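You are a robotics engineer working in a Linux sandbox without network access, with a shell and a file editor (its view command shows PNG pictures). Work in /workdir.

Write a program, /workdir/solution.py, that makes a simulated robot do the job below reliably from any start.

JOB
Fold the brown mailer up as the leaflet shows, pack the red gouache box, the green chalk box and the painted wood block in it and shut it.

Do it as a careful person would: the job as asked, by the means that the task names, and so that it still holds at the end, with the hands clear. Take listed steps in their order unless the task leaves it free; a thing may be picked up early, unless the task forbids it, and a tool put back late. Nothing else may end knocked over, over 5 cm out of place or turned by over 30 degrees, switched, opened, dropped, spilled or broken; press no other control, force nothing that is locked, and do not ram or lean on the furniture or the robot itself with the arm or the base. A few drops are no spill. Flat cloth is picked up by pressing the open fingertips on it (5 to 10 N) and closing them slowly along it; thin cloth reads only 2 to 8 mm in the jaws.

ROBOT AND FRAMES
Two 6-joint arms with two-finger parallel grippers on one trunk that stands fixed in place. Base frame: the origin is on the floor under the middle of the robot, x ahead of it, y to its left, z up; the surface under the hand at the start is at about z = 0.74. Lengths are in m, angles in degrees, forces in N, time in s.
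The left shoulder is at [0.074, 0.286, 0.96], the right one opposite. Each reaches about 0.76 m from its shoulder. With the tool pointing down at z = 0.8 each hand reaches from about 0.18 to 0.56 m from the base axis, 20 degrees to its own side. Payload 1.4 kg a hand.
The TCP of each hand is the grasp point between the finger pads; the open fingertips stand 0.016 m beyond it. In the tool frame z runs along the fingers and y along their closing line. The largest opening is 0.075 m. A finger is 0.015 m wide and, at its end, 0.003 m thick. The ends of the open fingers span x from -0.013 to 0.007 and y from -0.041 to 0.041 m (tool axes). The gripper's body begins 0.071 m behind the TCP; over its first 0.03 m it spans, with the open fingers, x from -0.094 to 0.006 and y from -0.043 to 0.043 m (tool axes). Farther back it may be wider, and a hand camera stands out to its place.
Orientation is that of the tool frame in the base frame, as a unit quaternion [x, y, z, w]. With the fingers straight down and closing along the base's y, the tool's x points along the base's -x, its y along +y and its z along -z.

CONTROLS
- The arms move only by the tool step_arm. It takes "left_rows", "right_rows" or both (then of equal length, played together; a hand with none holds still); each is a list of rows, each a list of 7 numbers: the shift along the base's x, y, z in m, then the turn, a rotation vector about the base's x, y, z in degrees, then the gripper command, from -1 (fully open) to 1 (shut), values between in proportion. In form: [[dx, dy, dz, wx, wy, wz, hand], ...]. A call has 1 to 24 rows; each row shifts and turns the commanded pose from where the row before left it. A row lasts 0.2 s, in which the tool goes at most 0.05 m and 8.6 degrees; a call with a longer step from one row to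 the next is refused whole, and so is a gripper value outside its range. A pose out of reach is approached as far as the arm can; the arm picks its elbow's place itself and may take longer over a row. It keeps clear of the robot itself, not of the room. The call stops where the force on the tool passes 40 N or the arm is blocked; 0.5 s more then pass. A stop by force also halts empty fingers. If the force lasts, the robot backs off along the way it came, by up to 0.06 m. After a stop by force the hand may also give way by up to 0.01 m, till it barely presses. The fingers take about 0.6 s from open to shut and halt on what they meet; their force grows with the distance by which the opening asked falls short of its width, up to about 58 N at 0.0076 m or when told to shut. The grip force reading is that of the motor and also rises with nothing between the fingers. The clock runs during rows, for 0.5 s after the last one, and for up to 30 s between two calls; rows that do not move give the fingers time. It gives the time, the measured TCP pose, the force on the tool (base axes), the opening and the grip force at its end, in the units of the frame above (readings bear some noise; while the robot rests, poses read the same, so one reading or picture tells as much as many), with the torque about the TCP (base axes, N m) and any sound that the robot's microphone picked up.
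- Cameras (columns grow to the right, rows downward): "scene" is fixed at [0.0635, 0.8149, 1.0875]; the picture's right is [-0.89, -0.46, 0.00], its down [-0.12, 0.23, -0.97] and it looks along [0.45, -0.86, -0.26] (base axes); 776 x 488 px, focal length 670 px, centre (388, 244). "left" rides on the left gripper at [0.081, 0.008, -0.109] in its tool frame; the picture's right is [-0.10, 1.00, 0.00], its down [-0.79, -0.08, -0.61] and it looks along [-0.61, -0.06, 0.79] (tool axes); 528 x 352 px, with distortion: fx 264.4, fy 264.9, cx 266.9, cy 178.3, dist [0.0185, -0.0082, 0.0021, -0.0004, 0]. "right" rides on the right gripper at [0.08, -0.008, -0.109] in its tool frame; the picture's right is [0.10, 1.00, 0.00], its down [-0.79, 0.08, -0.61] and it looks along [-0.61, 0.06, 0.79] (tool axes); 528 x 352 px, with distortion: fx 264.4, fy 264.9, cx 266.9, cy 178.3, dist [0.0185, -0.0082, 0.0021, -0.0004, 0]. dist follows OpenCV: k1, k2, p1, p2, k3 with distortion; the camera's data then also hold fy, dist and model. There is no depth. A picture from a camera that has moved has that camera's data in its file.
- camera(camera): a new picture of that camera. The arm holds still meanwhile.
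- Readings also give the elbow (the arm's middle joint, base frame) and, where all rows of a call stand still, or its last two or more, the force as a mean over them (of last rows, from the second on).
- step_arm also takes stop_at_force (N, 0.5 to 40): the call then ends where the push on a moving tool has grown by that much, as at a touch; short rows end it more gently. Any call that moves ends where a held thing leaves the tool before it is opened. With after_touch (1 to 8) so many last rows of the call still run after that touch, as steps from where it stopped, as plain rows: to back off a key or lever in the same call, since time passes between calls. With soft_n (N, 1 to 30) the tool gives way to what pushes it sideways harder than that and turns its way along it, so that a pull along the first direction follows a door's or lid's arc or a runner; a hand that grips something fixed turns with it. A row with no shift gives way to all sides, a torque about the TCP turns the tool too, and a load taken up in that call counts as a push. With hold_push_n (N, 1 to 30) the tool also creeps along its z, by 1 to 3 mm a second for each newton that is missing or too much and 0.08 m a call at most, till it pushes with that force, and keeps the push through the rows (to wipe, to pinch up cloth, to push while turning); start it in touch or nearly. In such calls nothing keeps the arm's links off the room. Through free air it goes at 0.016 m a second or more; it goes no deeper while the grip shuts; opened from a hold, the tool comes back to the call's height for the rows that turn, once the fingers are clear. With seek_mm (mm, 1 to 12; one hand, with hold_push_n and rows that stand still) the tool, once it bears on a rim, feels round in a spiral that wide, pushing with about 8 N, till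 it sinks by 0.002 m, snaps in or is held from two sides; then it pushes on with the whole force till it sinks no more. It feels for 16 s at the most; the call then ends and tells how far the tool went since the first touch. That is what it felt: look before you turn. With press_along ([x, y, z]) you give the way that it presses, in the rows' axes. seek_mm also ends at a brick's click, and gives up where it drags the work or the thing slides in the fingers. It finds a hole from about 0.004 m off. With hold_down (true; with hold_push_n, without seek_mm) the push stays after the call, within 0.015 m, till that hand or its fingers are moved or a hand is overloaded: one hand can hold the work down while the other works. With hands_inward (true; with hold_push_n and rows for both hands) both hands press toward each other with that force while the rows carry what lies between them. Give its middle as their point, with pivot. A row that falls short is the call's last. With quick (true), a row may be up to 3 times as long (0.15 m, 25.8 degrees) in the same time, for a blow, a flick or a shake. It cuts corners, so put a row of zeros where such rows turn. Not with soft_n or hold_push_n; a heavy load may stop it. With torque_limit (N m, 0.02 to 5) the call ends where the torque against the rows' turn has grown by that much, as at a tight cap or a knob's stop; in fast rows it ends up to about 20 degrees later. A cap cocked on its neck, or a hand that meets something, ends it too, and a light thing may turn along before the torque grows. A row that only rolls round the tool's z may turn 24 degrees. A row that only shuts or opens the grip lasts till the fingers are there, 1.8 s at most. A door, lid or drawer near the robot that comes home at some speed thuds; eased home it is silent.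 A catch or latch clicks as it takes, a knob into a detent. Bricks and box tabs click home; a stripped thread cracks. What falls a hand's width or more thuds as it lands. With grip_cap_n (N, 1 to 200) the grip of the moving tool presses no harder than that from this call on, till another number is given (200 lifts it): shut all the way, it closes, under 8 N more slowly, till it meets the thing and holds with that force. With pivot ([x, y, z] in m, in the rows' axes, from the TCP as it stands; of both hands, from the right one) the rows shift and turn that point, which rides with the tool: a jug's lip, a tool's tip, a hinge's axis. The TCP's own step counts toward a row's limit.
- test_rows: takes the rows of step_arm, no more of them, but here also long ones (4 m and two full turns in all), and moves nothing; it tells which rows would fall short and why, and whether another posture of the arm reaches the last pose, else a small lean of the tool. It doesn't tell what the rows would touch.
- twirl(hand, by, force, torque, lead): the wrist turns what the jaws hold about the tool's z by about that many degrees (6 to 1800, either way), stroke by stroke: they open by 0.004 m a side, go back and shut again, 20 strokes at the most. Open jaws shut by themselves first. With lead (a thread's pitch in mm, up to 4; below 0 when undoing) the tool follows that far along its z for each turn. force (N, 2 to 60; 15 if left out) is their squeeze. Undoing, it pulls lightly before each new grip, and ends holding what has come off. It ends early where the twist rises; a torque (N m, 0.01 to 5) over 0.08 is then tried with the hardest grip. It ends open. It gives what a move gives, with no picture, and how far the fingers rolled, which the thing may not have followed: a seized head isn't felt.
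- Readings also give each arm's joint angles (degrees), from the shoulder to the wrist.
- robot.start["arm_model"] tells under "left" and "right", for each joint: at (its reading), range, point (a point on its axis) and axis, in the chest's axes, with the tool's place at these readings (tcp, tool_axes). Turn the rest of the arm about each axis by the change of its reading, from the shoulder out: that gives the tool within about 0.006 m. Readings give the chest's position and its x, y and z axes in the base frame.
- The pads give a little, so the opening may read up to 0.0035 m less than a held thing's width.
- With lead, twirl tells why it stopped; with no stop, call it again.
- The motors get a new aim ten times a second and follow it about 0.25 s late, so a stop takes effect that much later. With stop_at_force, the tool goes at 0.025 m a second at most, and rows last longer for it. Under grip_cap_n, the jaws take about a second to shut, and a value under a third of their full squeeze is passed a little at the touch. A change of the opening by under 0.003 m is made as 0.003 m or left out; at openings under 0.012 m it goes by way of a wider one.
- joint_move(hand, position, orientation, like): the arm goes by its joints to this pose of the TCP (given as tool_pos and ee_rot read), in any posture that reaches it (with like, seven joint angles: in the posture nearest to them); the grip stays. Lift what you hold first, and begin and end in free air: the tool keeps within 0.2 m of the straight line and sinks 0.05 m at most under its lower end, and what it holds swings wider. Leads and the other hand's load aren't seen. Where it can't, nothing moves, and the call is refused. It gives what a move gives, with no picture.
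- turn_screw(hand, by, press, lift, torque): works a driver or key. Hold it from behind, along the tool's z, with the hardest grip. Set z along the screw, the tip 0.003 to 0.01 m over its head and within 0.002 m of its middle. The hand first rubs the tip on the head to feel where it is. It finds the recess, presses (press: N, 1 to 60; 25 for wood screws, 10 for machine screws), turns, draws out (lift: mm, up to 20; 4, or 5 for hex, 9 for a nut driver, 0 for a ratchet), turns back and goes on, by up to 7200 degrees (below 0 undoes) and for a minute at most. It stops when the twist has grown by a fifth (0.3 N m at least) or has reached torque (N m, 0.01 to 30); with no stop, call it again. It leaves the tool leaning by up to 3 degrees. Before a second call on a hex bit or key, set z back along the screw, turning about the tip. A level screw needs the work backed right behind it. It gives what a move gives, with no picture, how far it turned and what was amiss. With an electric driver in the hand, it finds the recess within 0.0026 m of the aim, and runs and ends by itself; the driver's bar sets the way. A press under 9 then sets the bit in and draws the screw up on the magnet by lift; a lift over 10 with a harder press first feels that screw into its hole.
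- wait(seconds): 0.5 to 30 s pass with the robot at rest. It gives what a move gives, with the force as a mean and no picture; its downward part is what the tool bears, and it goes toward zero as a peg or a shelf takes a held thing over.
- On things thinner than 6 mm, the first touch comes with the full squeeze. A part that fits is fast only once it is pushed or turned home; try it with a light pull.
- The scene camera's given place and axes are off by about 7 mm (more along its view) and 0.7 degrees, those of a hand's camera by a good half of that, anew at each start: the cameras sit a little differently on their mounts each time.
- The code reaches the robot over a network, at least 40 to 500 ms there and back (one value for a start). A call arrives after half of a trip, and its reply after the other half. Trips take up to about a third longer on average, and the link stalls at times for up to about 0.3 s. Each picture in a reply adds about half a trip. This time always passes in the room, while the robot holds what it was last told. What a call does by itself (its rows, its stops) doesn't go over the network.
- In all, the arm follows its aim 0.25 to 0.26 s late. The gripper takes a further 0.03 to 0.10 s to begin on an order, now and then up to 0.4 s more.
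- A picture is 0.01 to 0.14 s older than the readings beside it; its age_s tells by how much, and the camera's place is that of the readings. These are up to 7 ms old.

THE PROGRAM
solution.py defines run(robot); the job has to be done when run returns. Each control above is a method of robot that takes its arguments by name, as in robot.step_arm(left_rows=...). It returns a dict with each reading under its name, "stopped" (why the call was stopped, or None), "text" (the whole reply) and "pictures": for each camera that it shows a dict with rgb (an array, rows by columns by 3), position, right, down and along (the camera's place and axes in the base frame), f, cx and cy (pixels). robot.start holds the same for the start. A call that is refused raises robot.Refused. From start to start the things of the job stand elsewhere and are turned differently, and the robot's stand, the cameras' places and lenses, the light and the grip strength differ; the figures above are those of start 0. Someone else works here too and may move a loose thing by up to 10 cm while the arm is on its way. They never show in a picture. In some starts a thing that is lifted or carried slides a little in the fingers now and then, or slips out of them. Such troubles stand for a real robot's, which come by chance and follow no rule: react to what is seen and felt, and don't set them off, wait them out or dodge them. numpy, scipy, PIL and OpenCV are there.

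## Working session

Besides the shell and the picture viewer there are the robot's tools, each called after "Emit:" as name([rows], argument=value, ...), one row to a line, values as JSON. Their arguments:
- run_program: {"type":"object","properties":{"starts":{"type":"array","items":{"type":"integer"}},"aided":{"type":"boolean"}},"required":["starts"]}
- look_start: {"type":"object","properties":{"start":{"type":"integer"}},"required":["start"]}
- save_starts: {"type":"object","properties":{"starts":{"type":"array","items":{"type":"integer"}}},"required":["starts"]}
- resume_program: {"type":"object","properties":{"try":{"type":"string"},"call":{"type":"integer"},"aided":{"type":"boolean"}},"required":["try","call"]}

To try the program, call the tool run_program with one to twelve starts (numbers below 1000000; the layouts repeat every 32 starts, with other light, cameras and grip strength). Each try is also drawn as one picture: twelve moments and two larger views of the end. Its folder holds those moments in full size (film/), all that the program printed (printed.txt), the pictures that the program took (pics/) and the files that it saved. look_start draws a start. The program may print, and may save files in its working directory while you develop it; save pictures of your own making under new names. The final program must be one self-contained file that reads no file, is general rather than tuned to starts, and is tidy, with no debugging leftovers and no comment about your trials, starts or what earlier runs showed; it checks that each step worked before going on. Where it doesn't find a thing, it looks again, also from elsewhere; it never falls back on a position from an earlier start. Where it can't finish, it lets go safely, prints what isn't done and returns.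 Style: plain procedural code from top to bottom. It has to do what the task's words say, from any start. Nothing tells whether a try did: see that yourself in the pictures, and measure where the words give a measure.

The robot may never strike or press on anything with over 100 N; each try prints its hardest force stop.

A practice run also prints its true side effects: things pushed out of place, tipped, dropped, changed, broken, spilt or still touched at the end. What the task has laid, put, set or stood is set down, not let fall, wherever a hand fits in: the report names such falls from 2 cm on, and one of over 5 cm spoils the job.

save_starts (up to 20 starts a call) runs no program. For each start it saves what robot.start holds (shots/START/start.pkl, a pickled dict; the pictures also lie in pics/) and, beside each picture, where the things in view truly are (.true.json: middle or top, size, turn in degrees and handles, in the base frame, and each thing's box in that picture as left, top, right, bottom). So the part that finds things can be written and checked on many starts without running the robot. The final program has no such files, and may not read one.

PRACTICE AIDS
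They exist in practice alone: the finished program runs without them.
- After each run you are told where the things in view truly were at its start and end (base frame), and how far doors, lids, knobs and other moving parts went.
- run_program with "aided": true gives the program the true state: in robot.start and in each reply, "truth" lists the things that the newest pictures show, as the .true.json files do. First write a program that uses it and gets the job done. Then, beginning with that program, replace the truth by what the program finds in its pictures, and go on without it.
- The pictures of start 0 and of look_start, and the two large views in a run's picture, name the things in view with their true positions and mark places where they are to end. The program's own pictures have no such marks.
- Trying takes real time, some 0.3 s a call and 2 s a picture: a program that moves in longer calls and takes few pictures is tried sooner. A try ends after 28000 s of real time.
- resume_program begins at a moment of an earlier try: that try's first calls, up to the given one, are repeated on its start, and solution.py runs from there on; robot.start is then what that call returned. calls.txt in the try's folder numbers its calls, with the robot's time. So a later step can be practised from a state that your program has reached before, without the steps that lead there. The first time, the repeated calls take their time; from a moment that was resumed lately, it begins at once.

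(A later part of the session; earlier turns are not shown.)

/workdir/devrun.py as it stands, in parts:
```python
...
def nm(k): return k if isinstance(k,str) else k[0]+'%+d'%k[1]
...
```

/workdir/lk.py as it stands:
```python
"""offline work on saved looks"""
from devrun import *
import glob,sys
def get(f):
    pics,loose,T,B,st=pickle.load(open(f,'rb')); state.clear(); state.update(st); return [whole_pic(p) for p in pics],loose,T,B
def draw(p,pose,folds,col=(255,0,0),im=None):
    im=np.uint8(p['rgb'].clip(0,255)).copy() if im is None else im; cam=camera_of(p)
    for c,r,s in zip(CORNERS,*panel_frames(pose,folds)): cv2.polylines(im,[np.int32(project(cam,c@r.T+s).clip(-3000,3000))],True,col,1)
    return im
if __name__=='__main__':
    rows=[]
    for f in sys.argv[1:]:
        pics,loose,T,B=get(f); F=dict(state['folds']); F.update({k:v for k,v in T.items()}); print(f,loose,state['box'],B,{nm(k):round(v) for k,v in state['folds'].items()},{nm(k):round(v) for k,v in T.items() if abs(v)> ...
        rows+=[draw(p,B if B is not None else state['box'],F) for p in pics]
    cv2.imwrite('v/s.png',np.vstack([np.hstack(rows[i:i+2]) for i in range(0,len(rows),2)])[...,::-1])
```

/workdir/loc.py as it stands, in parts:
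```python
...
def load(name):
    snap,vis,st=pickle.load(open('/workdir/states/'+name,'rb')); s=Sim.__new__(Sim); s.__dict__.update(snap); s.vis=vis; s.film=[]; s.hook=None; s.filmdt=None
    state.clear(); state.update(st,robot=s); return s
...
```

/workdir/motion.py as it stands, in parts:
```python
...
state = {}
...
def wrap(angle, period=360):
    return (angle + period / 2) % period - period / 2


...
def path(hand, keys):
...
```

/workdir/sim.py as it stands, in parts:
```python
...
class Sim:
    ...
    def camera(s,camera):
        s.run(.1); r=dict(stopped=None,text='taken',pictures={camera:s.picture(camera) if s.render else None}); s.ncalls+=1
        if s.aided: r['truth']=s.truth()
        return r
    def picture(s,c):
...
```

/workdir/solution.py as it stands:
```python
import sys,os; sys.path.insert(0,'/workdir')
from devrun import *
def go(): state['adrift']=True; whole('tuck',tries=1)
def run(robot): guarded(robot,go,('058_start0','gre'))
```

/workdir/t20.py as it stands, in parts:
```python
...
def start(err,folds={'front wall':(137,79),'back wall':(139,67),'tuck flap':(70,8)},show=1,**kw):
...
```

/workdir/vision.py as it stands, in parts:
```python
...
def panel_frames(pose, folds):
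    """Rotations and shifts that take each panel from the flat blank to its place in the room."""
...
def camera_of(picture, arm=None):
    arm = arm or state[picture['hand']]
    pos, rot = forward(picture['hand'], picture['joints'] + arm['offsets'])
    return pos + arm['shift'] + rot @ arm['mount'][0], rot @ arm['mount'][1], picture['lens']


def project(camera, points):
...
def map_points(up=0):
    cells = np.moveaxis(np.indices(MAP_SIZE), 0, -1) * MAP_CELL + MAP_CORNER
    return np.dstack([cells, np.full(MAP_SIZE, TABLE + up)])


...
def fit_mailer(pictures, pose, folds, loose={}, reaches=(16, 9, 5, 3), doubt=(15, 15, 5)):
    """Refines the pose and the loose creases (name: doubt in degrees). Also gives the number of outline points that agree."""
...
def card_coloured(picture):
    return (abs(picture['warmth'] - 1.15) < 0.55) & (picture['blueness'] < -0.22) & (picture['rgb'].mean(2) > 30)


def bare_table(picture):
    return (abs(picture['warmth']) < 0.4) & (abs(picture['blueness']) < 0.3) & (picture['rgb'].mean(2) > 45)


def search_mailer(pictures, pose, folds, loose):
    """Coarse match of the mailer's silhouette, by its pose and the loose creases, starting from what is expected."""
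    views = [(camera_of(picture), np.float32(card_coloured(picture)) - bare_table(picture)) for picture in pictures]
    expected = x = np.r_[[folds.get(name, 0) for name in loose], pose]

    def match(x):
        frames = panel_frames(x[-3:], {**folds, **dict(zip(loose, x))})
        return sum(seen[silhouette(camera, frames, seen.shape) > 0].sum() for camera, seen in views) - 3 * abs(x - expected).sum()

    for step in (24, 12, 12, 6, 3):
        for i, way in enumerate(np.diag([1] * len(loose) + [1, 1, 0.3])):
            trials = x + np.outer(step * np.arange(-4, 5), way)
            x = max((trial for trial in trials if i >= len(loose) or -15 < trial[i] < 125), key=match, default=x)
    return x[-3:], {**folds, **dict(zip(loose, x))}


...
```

View /workdir/v/s.png

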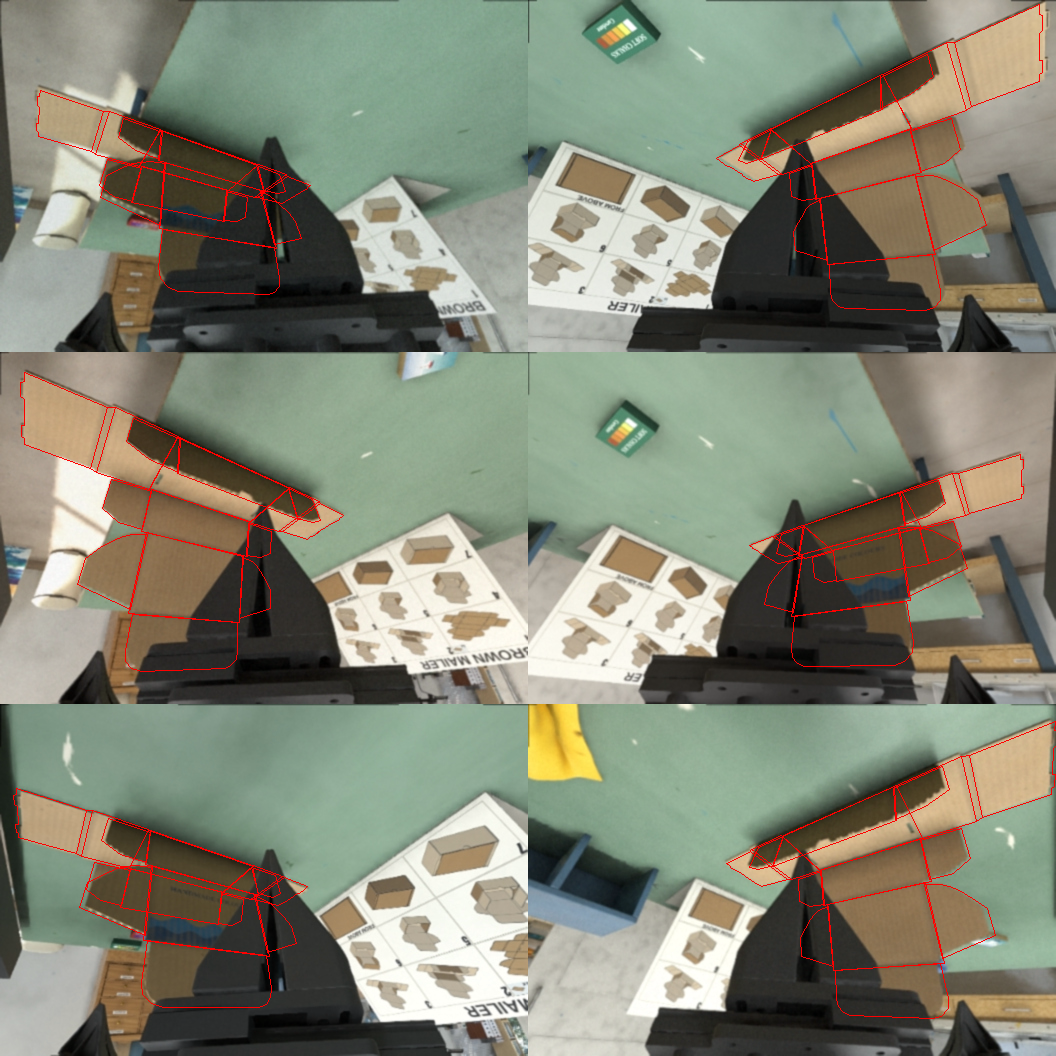

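```bash
cd /workdir; python3 - <<'E'
s=open('vision.py').read()
old="""    views = [(camera_of(picture), np.float32(card_coloured(picture)) - bare_table(picture)) for picture in pictures]
"""
new="""    views = [(camera_of(picture), np.float32(card_coloured(picture) & before_table(picture)) - bare_table(picture)) for picture in pictures]
"""
assert old in s
s=s.replace(old,new)
s=s.replace('''def search_mailer(''','''def before_table(picture):
    """Pixels that have the table behind them. Elsewhere the floor and the furniture may look like card."""
    mask = np.zeros(picture['warmth'].shape, np.uint8)
    pos, axes, _ = camera = camera_of(picture)
    points = map_points()[state['table']]
    points = points[(points - pos) @ axes[:, 2] > 60]
    columns, rows = np.int32(project(camera, points).round()).T
    inside = (columns >= 0) & (columns < mask.shape[1]) & (rows >= 0) & (rows < mask.shape[0])
    mask[rows[inside], columns[inside]] = 1
    return cv2.morphologyEx(mask, cv2.MORPH_CLOSE, np.ones((9, 9))) > 0


def search_mailer(''')
open('vision.py','w').write(s)
E
cat > lk2.py <<'E'
from lk import *
import re
def table_of(f):
    n=re.search(r'start(\d+)',f)[1]; d=os.path.dirname(f)
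    g=d+'/cleared.pkl'; g=g if os.path.exists(g) else '/workdir/runs/050_start%s/cleared.pkl'%n
    return pickle.load(open(g,'rb'))[1]['table']
def est(pics,loose): return fit_mailer(pics,*search_mailer(pics,state['box'],state['folds'],loose),dict.fromkeys(loose,8))
if __name__=='__main__':
  for f in [f for a in sys.argv[1:] for f in sorted(glob.glob(a))]:
    pics,loose,T,B=get(f); state['table']=table_of(f); t=time.time()
    pose,folds,agree=est(pics,loose); d=pose-B if B is not None else np.zeros(3); d[2]=wrap(d[2])
    print(f[5:-5],agree,d,' '.join('%s %.0f/%s%s'%(nm(k),folds[k],'%.0f'%T[k] if k in T else '?','!!' if k in T and abs(T[k]-folds[k])>12 else '') for k in loose),'%.1fs'%(time.time()-t),flush=True)
E
python3 lk2.py 'runs/050_start[0-4]/look*' 'runs/058*/look*' > /tmp/a.txt & python3 lk2.py 'runs/050_start[5-9]/look*' 'runs/050_start1?/look*' 'runs/06*/look*' > /tmp/b.txt; wait; cat /tmp/a.txt /tmp/b.txt
```

```text
050_start0/look088 294 [-5.8  4.4  0.1] front 25/31 back -1/-0 0.4s
050_start0/look110 196 [-4.9  5.  -0.5] front 16/23 back 74/75 0.4s
050_start0/look122 233 [-4.6  0.9 -0.2] front 72/80 back 73/75 0.4s
050_start1/look116 408 [-0.4  0.1 -0.8] front 28/32 back -2/-0 0.4s
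050_start1/look138 252 [-0.6  0.1 -1.1] front 19/24 back 77/78 0.4s
050_start1/look150 285 [-0.7 -3.  -1. ] front 75/79 back 76/78 0.4s
050_start1/look160 843 [-0.8 -0.7 -0.3] front 80/79 back 66/? 0.8s
050_start1/look183 757 [-0.4 -1.  -0.2] front 79/? back 78/? front ear-1 56/28!! back ear-1 5/8 1.0s
050_start1/look206 755 [-1.5 -1.4 -0.1] front 80/? back 78/? front ear-1 56/29!! back ear-1 15/18 1.0s
050_start2/look115 434 [-0.4  3.   0.1] front 22/28 back -2/-0 0.4s
050_start2/look137 258 [ 0.3  2.1 -0.2] front 12/20 back 75/76 0.4s
050_start2/look149 301 [-0.1  7.3 -0.3] front 80/79 back 74/76 0.4s
050_start3/look103 430 [ 3.2 -0.8 -0.3] front -2/0 back -1/0 0.4s
050_start3/look114 424 [ 3.1 -1.2 -0.4] front -2/0 back -1/0 0.4s
050_start4/look103 494 [ 3.  -2.5 -0.6] front 26/30 back -1/-0 0.4s
050_start4/look125 364 [ 2.9 -2.9 -0.2] front 19/22 back 77/78 0.4s
050_start4/look137 388 [ 3.4 -4.8 -0.3] front 79/79 back 76/78 0.4s
050_start4/look147 826 [ 1.3 -2.  -0.4] front 81/79 back 68/? 0.8s
050_start4/look170 744 [ 0.9 -3.2  0.1] front 80/? back 77/? front ear-1 50/26!! back ear-1 15/18 1.1s
050_start4/look193 750 [ 1.5 -2.8  0.1] front 80/? back 78/? front ear-1 52/27!! back ear-1 16/18 1.2s
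058_start0/look133 830 [-4.   3.3  0. ] front 81/80 back 69/? 1.0s
058_start0/look166 825 [-4.5  3.3  0.3] front 77/? back 76/? front ear-1 90/92 back ear-1 94/88 1.1s
058_start0/look196 806 [-3.9  3.4  0.4] front 80/? back 76/? front ear+1 87/92 back ear+1 95/87 1.3s
058_start0/look202 791 [-3.7  3.3  0.4] front 81/? back 76/? 1.1s
058_start0/look232 764 [-3.1  4.  -0.2] outer-1 92/90 inner-1 90/85 0.9s
058_start0/look238 811 [-2.5  4.3 -0.4] front 89/? back 89/? 0.8s
058_start0/look275 762 [-4.1  4.6 -0. ] outer+1 91/90 inner+1 98/88 0.8s
058_start0/look278 408 [-3.3  4.8  0.4]  0.3s
058_start0/look292 417 [-1.9  4.6  0.2]  0.3s
058_start0/look306 411 [-2.8  4.7  0.5]  0.3s
058_start0/look364 409 [-3.5  4.6  0.5]  0.3s
058_start0/look422 416 [-3.2  4.4  0.5]  0.3s
050_start5/look120 327 [-3.2 -0.4 -0.3] front 30/35 back -1/-0 0.4s
050_start5/look142 223 [-2.5 -3.1  0.4] front 19/26 back 78/80 0.4s
050_start5/look154 265 [-1.2  1.1  0.3] front 78/81 back 77/80 0.4s
050_start6/look093 475 [ 3.1  0.1 -0.8] front 30/36 back -1/-0 0.4s
050_start6/look115 316 [ 2.6  0.1 -0.2] front 20/27 back 80/81 0.4s
050_start6/look127 354 [ 3.1 -2.8 -0. ] front 80/80 back 77/80 0.4s
050_start7/look100 468 [ 2.8 -3.8 -0. ] front 22/27 back -1/-0 0.4s
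050_start7/look119 480 [ 1.3 -3.1 -0.1] front 15/20 back -2/-0 0.4s
050_start7/look141 311 [ 3.4 -3.8  0.3] front 12/20 back 75/76 0.4s
050_start7/look153 342 [ 3.4 -0.4  0.2] front 80/80 back 73/76 0.4s
050_start7/look163 788 [ 1.  -0.4 -0.8] front 81/80 back 64/? 0.8s
050_start7/look186 792 [ 0.5 -1.9 -0.6] front 81/? back 76/? front ear-1 44/26!! back ear-1 15/18 1.0s
050_start7/look209 794 [ 1.1 -1.9 -0.6] front 81/? back 76/? front ear-1 45/28!! back ear-1 15/18 1.0s
050_start8/look093 462 [-6.5  0.7  0.1] front -3/0 back -2/-0 0.4s
050_start8/look104 475 [-6.   0.5  0.1] front -3/0 back -2/0 0.4s
050_start9/look081 345 [-3.6  1.1  0.1] front -3/1 back -2/-0 0.4s
050_start9/look092 327 [-3.9 -0.1 -0. ] front 27/32 back -1/0 0.4s
050_start9/look114 222 [-4.2 -2.8  0.3] front 16/24 back 76/78 0.4s
050_start9/look126 268 [-4.5  1.9  0.1] front 50/80!! back 74/77 0.4s
050_start10/look118 318 [ 2.6 -3.7  1.4] front 26/31 back -1/0 0.4s
050_start10/look140 220 [ 3.5 -4.6  1.6] front 16/23 back 78/78 0.4s
050_start10/look152 253 [ 3.4 -1.1  1.4] front 82/80 back 73/75 0.4s
050_start10/look162 829 [ 4.3 -1.5  1. ] front 82/80 back 66/? 1.0s
050_start10/look185 763 [ 4.6 -2.1  0.7] front 81/? back 80/? front ear-1 85/27!! back ear-1 92/85 1.3s
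050_start10/look201 760 [ 4.6 -2.4  0.8] front 81/? back 80/? front ear-1 65/28!! back ear-1 93/85 1.2s
050_start11/look086 446 [-1.1  0.6  0.6] front 29/34 back -1/0 0.4s
050_start11/look108 298 [-1.1  0.8  0.3] front 19/25 back 76/78 0.4s
050_start11/look120 339 [-1.5  3.8  0.4] front 79/79 back 75/78 0.5s
060_start0/look308 414 [-3.2  4.7  0.5]  0.4s
060_start0/look325 956 [-5.3  4.6  0.4] tuck 5/7 0.7s
060_start0/look339 961 [-6.7  4.8  0.2] tuck 50/46 0.7s
060_start0/look357 1002 [-5.5  4.5  0. ] wing-1 108/98 0.6s
060_start0/look372 1019 [-5.2  4.1 -0. ] wing+1 110/95!! 0.7s
060_start0/look379 1012 [-4.9  4.3 -0. ] lid 1/-0 tuck 47/45 0.8s
060_start0/look400 628 [-4.4  3.3  1.6] lid 14/11 tuck 43/44 0.9s
061_start0/look311 853 [-5.4  4.4  0.5] tuck 8/7 0.8s
061_start0/look325 1007 [-6.5  4.1  0.3] tuck 74/72 0.8s
061_start0/look348 1098 [-5.2  3.9  0.7] lid 1/-0 tuck 66/72 0.8s
061_start0/look366 1122 [-6.3  4.   0.5] lid 88/91 tuck 88/88 0.8s
```

```bash
cd /workdir; cat > lk3.py <<'E'
from lk2 import *
def panel_map(camera,frames,rays):
    nearness,labels=np.zeros(rays.shape[:2],np.float32),np.zeros(rays.shape[:2],np.uint8)
    for i,(corners,rot,shift) in enumerate(zip(CORNERS,*frames),1):
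        mask=np.zeros_like(labels)
        cv2.fillPoly(mask,[np.int32(4*project(camera,corners@rot.T+shift).clip(-3000,3000))],1,shift=3)
        at=np.nonzero(mask); near=rays[at]@rot[:,2]/((shift-camera[0])@rot[:,2]); front=near>nearness[at]
        at=at[0][front],at[1][front]; nearness[at]=near[front]; labels[at]=i
    return labels
def scan(pics,pose,folds,name,lam=1.5,cap=.6):
    V=[]
    for p in pics:
        cam=camera_of(p); fx,fy,cx,cy=cam[2][:4]; r,c=np.indices(p['warmth'].shape)[:,::2,::2]
        rays=np.dstack([(c-cx)/fx,(r-cy)/fy,np.ones(r.shape)])@cam[1].T
        card=card_coloured(p); V.append((cam,rays,card[::2,::2],(np.float32(card&before_table(p))-bare_table(p))[::2,::2],np.log(p['rgb'].mean(2)[::2,::2]+10)))
    A=np.arange(-6,121,6); S=[]
    for a in A:
        fr=panel_frames(pose,{**folds,name:a}); s=0; u=0
        for cam,rays,card,seen,light in V:
            L=panel_map(cam,fr,rays); s+=seen[L>0].sum(); m=card&(L>0); l=L[m]; v=light[m]
            mean=np.bincount(l,v)/np.maximum(np.bincount(l),1); u+=np.minimum(abs(v-mean[l]),cap).sum()
        S.append((s,u))
    return A,np.array(S)
if __name__=='__main__':
  for f in [f for a in sys.argv[1:] for f in sorted(glob.glob(a))]:
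    pics,loose,T,B=get(f); state['table']=table_of(f)
    if not loose: continue
    pose,folds,agree=est(pics,loose); t=time.time(); o=''
    for k in loose:
        if k not in T: continue
        A,S=scan(pics,pose,folds,k); R=[A[(S[:,0]-l*S[:,1]).argmax()] for l in(0,1,2,3,5)]
        o+=' | %s %.0f: %.0f %s'%(nm(k),T[k],folds[k],' '.join('%d'%x for x in R))+('!!' if abs(R[2]-T[k])>12 else '')
    print(f[5:-5],o,'%.1fs'%(time.time()-t),flush=True)
E
python3 lk3.py 'runs/050_start[0-4]/look*' 'runs/058*/look*' > /tmp/a.txt & python3 lk3.py 'runs/050_start[5-9]/look*' 'runs/050_start1?/look*' 'runs/06*/look*' 'runs/059*/look*' > /tmp/b.txt; wait; cat /tmp/a.txt /tmp/b.txt
```

```text
050_start0/look088  | front 31: 25 24 24 30 30 30 | back -0: -1 0 0 0 0 0 0.4s
050_start0/look110  | front 23: 16 12 18 18 24 24 | back 75: 74 72 72 72 72 72 0.4s
050_start0/look122  | front 80: 72 54 78 78 78 78 | back 75: 73 72 72 72 72 72 0.4s
050_start1/look116  | front 32: 28 24 30 30 30 36 | back -0: -2 0 0 0 0 0 0.4s
050_start1/look138  | front 24: 19 18 18 24 24 24 | back 78: 77 78 78 78 78 78 0.4s
050_start1/look150  | front 79: 75 114 78 78 78 78 | back 78: 76 78 78 72 72 72 0.4s
050_start1/look160  | front 79: 80 78 78 84 84 84 0.4s
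050_start1/look183  | front ear-1 28: 56 24 24 24 24 24 | back ear-1 8: 5 6 6 6 6 12 0.8s
050_start1/look206  | front ear-1 29: 56 30 24 24 24 24 | back ear-1 18: 15 12 12 18 18 18 0.8s
050_start2/look115  | front 28: 22 18 24 24 24 24 | back -0: -2 0 0 0 0 0 0.4s
050_start2/look137  | front 20: 12 12 12 18 18 18 | back 76: 75 78 72 72 72 72 0.4s
050_start2/look149  | front 79: 80 108 78 78 78 78 | back 76: 74 72 72 72 72 72 0.4s
050_start3/look103  | front 0: -2 0 0 0 0 0 | back 0: -1 0 0 0 0 0 0.4s
050_start3/look114  | front 0: -2 -6 0 0 0 0 | back 0: -1 0 0 0 0 0 0.4s
050_start4/look103  | front 30: 26 24 24 30 30 30 | back -0: -1 0 0 0 0 0 0.4s
050_start4/look125  | front 22: 19 18 24 24 24 24 | back 78: 77 78 78 78 78 78 0.4s
050_start4/look137  | front 79: 79 96 78 78 78 78 | back 78: 76 78 78 78 78 72 0.4s
050_start4/look147  | front 79: 81 78 78 78 78 78 0.5s
050_start4/look170  | front ear-1 26: 50 24 24 24 24 24 | back ear-1 18: 15 18 18 18 18 18 0.9s
050_start4/look193  | front ear-1 27: 52 24 24 24 24 24 | back ear-1 18: 16 12 18 18 18 18 0.9s
058_start0/look133  | front 80: 81 78 84 84 84 84 0.4s
058_start0/look166  | front ear-1 92: 90 96 90 90 90 90 | back ear-1 88: 94 90 84 84 84 84 0.9s
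058_start0/look196  | front ear+1 92: 87 114 90 90 90 90 | back ear+1 87: 95 90 84 84 84 84 0.9s
058_start0/look202  0.0s
058_start0/look232  | outer-1 90: 92 96 90 90 90 90 | inner-1 85: 90 96 84 84 84 84 0.8s
058_start0/look238  0.0s
058_start0/look275  | outer+1 90: 91 90 90 90 84 84 | inner+1 88: 98 102 84 84 84 84 0.8s
050_start5/look120  | front 35: 30 30 30 36 36 36 | back -0: -1 0 0 0 0 0 0.4s
050_start5/look142  | front 26: 19 18 24 24 24 24 | back 80: 78 78 78 78 78 78 0.4s
050_start5/look154  | front 81: 78 54 78 78 78 78 | back 80: 77 78 78 78 78 78 0.4s
050_start6/look093  | front 36: 30 30 30 36 36 36 | back -0: -1 0 0 0 0 0 0.4s
050_start6/look115  | front 27: 20 18 24 24 24 24 | back 81: 80 84 78 78 78 78 0.4s
050_start6/look127  | front 80: 80 90 78 78 78 78 | back 80: 77 78 78 78 78 72 0.4s
050_start7/look100  | front 27: 22 18 24 24 24 30 | back -0: -1 0 0 0 0 0 0.4s
050_start7/look119  | front 20: 15 12 18 18 18 18 | back -0: -2 0 0 0 0 0 0.4s
050_start7/look141  | front 20: 12 12 12 18 18 18 | back 76: 75 78 72 72 72 72 0.4s
050_start7/look153  | front 80: 80 114 78 78 78 78 | back 76: 73 72 72 72 72 72 0.4s
050_start7/look163  | front 80: 81 78 78 78 78 84 0.4s
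050_start7/look186  | front ear-1 26: 44 24 24 24 24 24 | back ear-1 18: 15 12 18 18 18 18 0.8s
050_start7/look209  | front ear-1 28: 45 30 24 24 24 24 | back ear-1 18: 15 12 12 18 18 18 0.9s
050_start8/look093  | front 0: -3 -6 0 0 0 0 | back -0: -2 0 0 0 0 0 0.4s
050_start8/look104  | front 0: -3 0 0 0 0 0 | back 0: -2 0 0 0 0 0 0.4s
050_start9/look081  | front 1: -3 -6 -6 -6 0 0 | back -0: -2 0 0 0 0 0 0.4s
050_start9/look092  | front 32: 27 24 24 30 30 30 | back 0: -1 0 0 0 0 0 0.5s
050_start9/look114  | front 24: 16 12 18 18 24 24 | back 78: 76 78 78 78 72 72 0.4s
050_start9/look126  | front 80: 50 60 78 78 78 78 | back 77: 74 72 72 72 72 72 0.4s
050_start10/look118  | front 31: 26 24 24 30 30 30 | back 0: -1 0 0 0 0 0 0.4s
050_start10/look140  | front 23: 16 12 18 24 24 24 | back 78: 78 78 78 78 78 78 0.4s
050_start10/look152  | front 80: 82 54 78 78 78 78 | back 75: 73 72 72 72 72 72 0.4s
050_start10/look162  | front 80: 82 78 78 78 78 78 0.4s
050_start10/look185  | front ear-1 27: 85 36 24 24 24 24 | back ear-1 85: 92 90 84 84 84 84 0.8s
050_start10/look201  | front ear-1 28: 65 36 24 24 24 24 | back ear-1 85: 93 90 84 84 78 78 0.8s
050_start11/look086  | front 34: 29 30 30 30 36 36 | back 0: -1 0 0 0 0 0 0.4s
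050_start11/look108  | front 25: 19 18 24 24 24 24 | back 78: 76 78 78 72 72 72 0.4s
050_start11/look120  | front 79: 79 54 78 78 78 78 | back 78: 75 78 72 72 72 72 0.4s
060_start0/look325  | tuck 7: 5 0 6 6 6 12 0.4s
060_start0/look339  | tuck 46: 50 48 48 48 48 48 0.4s
060_start0/look357  | wing-1 98: 108 108 96 96 96 84 0.4s
060_start0/look372  | wing+1 95: 110 114 114 114 114 90!! 0.4s
060_start0/look379  | lid -0: 1 0 0 0 0 0 | tuck 45: 47 48 48 42 42 42 0.7s
060_start0/look400  | lid 11: 14 12 12 12 12 12 | tuck 44: 43 42 42 36 36 36 0.7s
061_start0/look311  | tuck 7: 8 6 6 12 12 18 0.4s
061_start0/look325  | tuck 72: 74 72 72 72 72 72 0.4s
061_start0/look348  | lid -0: 1 0 0 0 0 0 | tuck 72: 66 60 72 72 72 72 0.7s
061_start0/look366  | lid 91: 88 90 96 96 96 96 | tuck 88: 88 90 96 96 96 96 0.7s
059_start0/look346  | lid -0: -0 0 0 -6 -6 -6 | tuck 70: 76 78 66 66 66 66 | wing+1 103: 66 90 96 96 96 96 | wing-1 104: 92 96 102 102 102 102 1.5s
059_start0/look353  | lid -0: 1 0 0 0 0 0 | tuck 70: 63 66 66 66 66 66 0.7s
059_start0/look369  | lid 52: 58 60 60 54 54 54 | tuck 63: 21 66 60 48 48 48!! 0.7s
```

```bash
cd /workdir; ls; wc -l motion.py vision.py steps.py devrun.py solution.py lk3.py
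```

```text
__pycache__
acts.py
avg.py
cal1.py
cal10.py
cal2.py
cal3.py
cal4.py
cal5.py
cal6.py
cal7.py
cal8.py
cal9.py
cal_obs.pkl
clr.py
col.py
dev.py
devrun.py
dry.py
env.py
exp1.py
exp2.py
exp3.py
exp4.py
fing.py
fing2.py
fit0.py
flaps.pkl
fr.py
fr2.py
g1.py
g2.py
geo.py
gre.pkl
guard.py
it1.py
it2.py
it3.py
it4.py
k1.py
k2.py
kin0.py
lag.py
last
lk.py
lk2.py
lk3.py
loc.py
motion.py
motion_v1.py
pai.pkl
par
pics
plot.py
rect.py
red.pkl
runs
sheet.py
shots
shut.pkl
sim.py
solution.py
start0
states
steps.py
steps_v1.py
t1.py
t10.py
t11.py
t12.py
t13.py
t14.py
t1b.py
t2.py
t20.py
t21.py
t22.py
t23.py
t3.py
t4.py
t5.py
t6.py
t7.py
t8.py
t9.py
tuck.pkl
v
vision.py
vision_v1.py
vt.py
vt2.py
wing+1.pkl
wing-1.pkl
  247 motion.py
  375 vision.py
  803 steps.py
  176 devrun.py
    4 solution.py
   33 lk3.py
 1638 total
```

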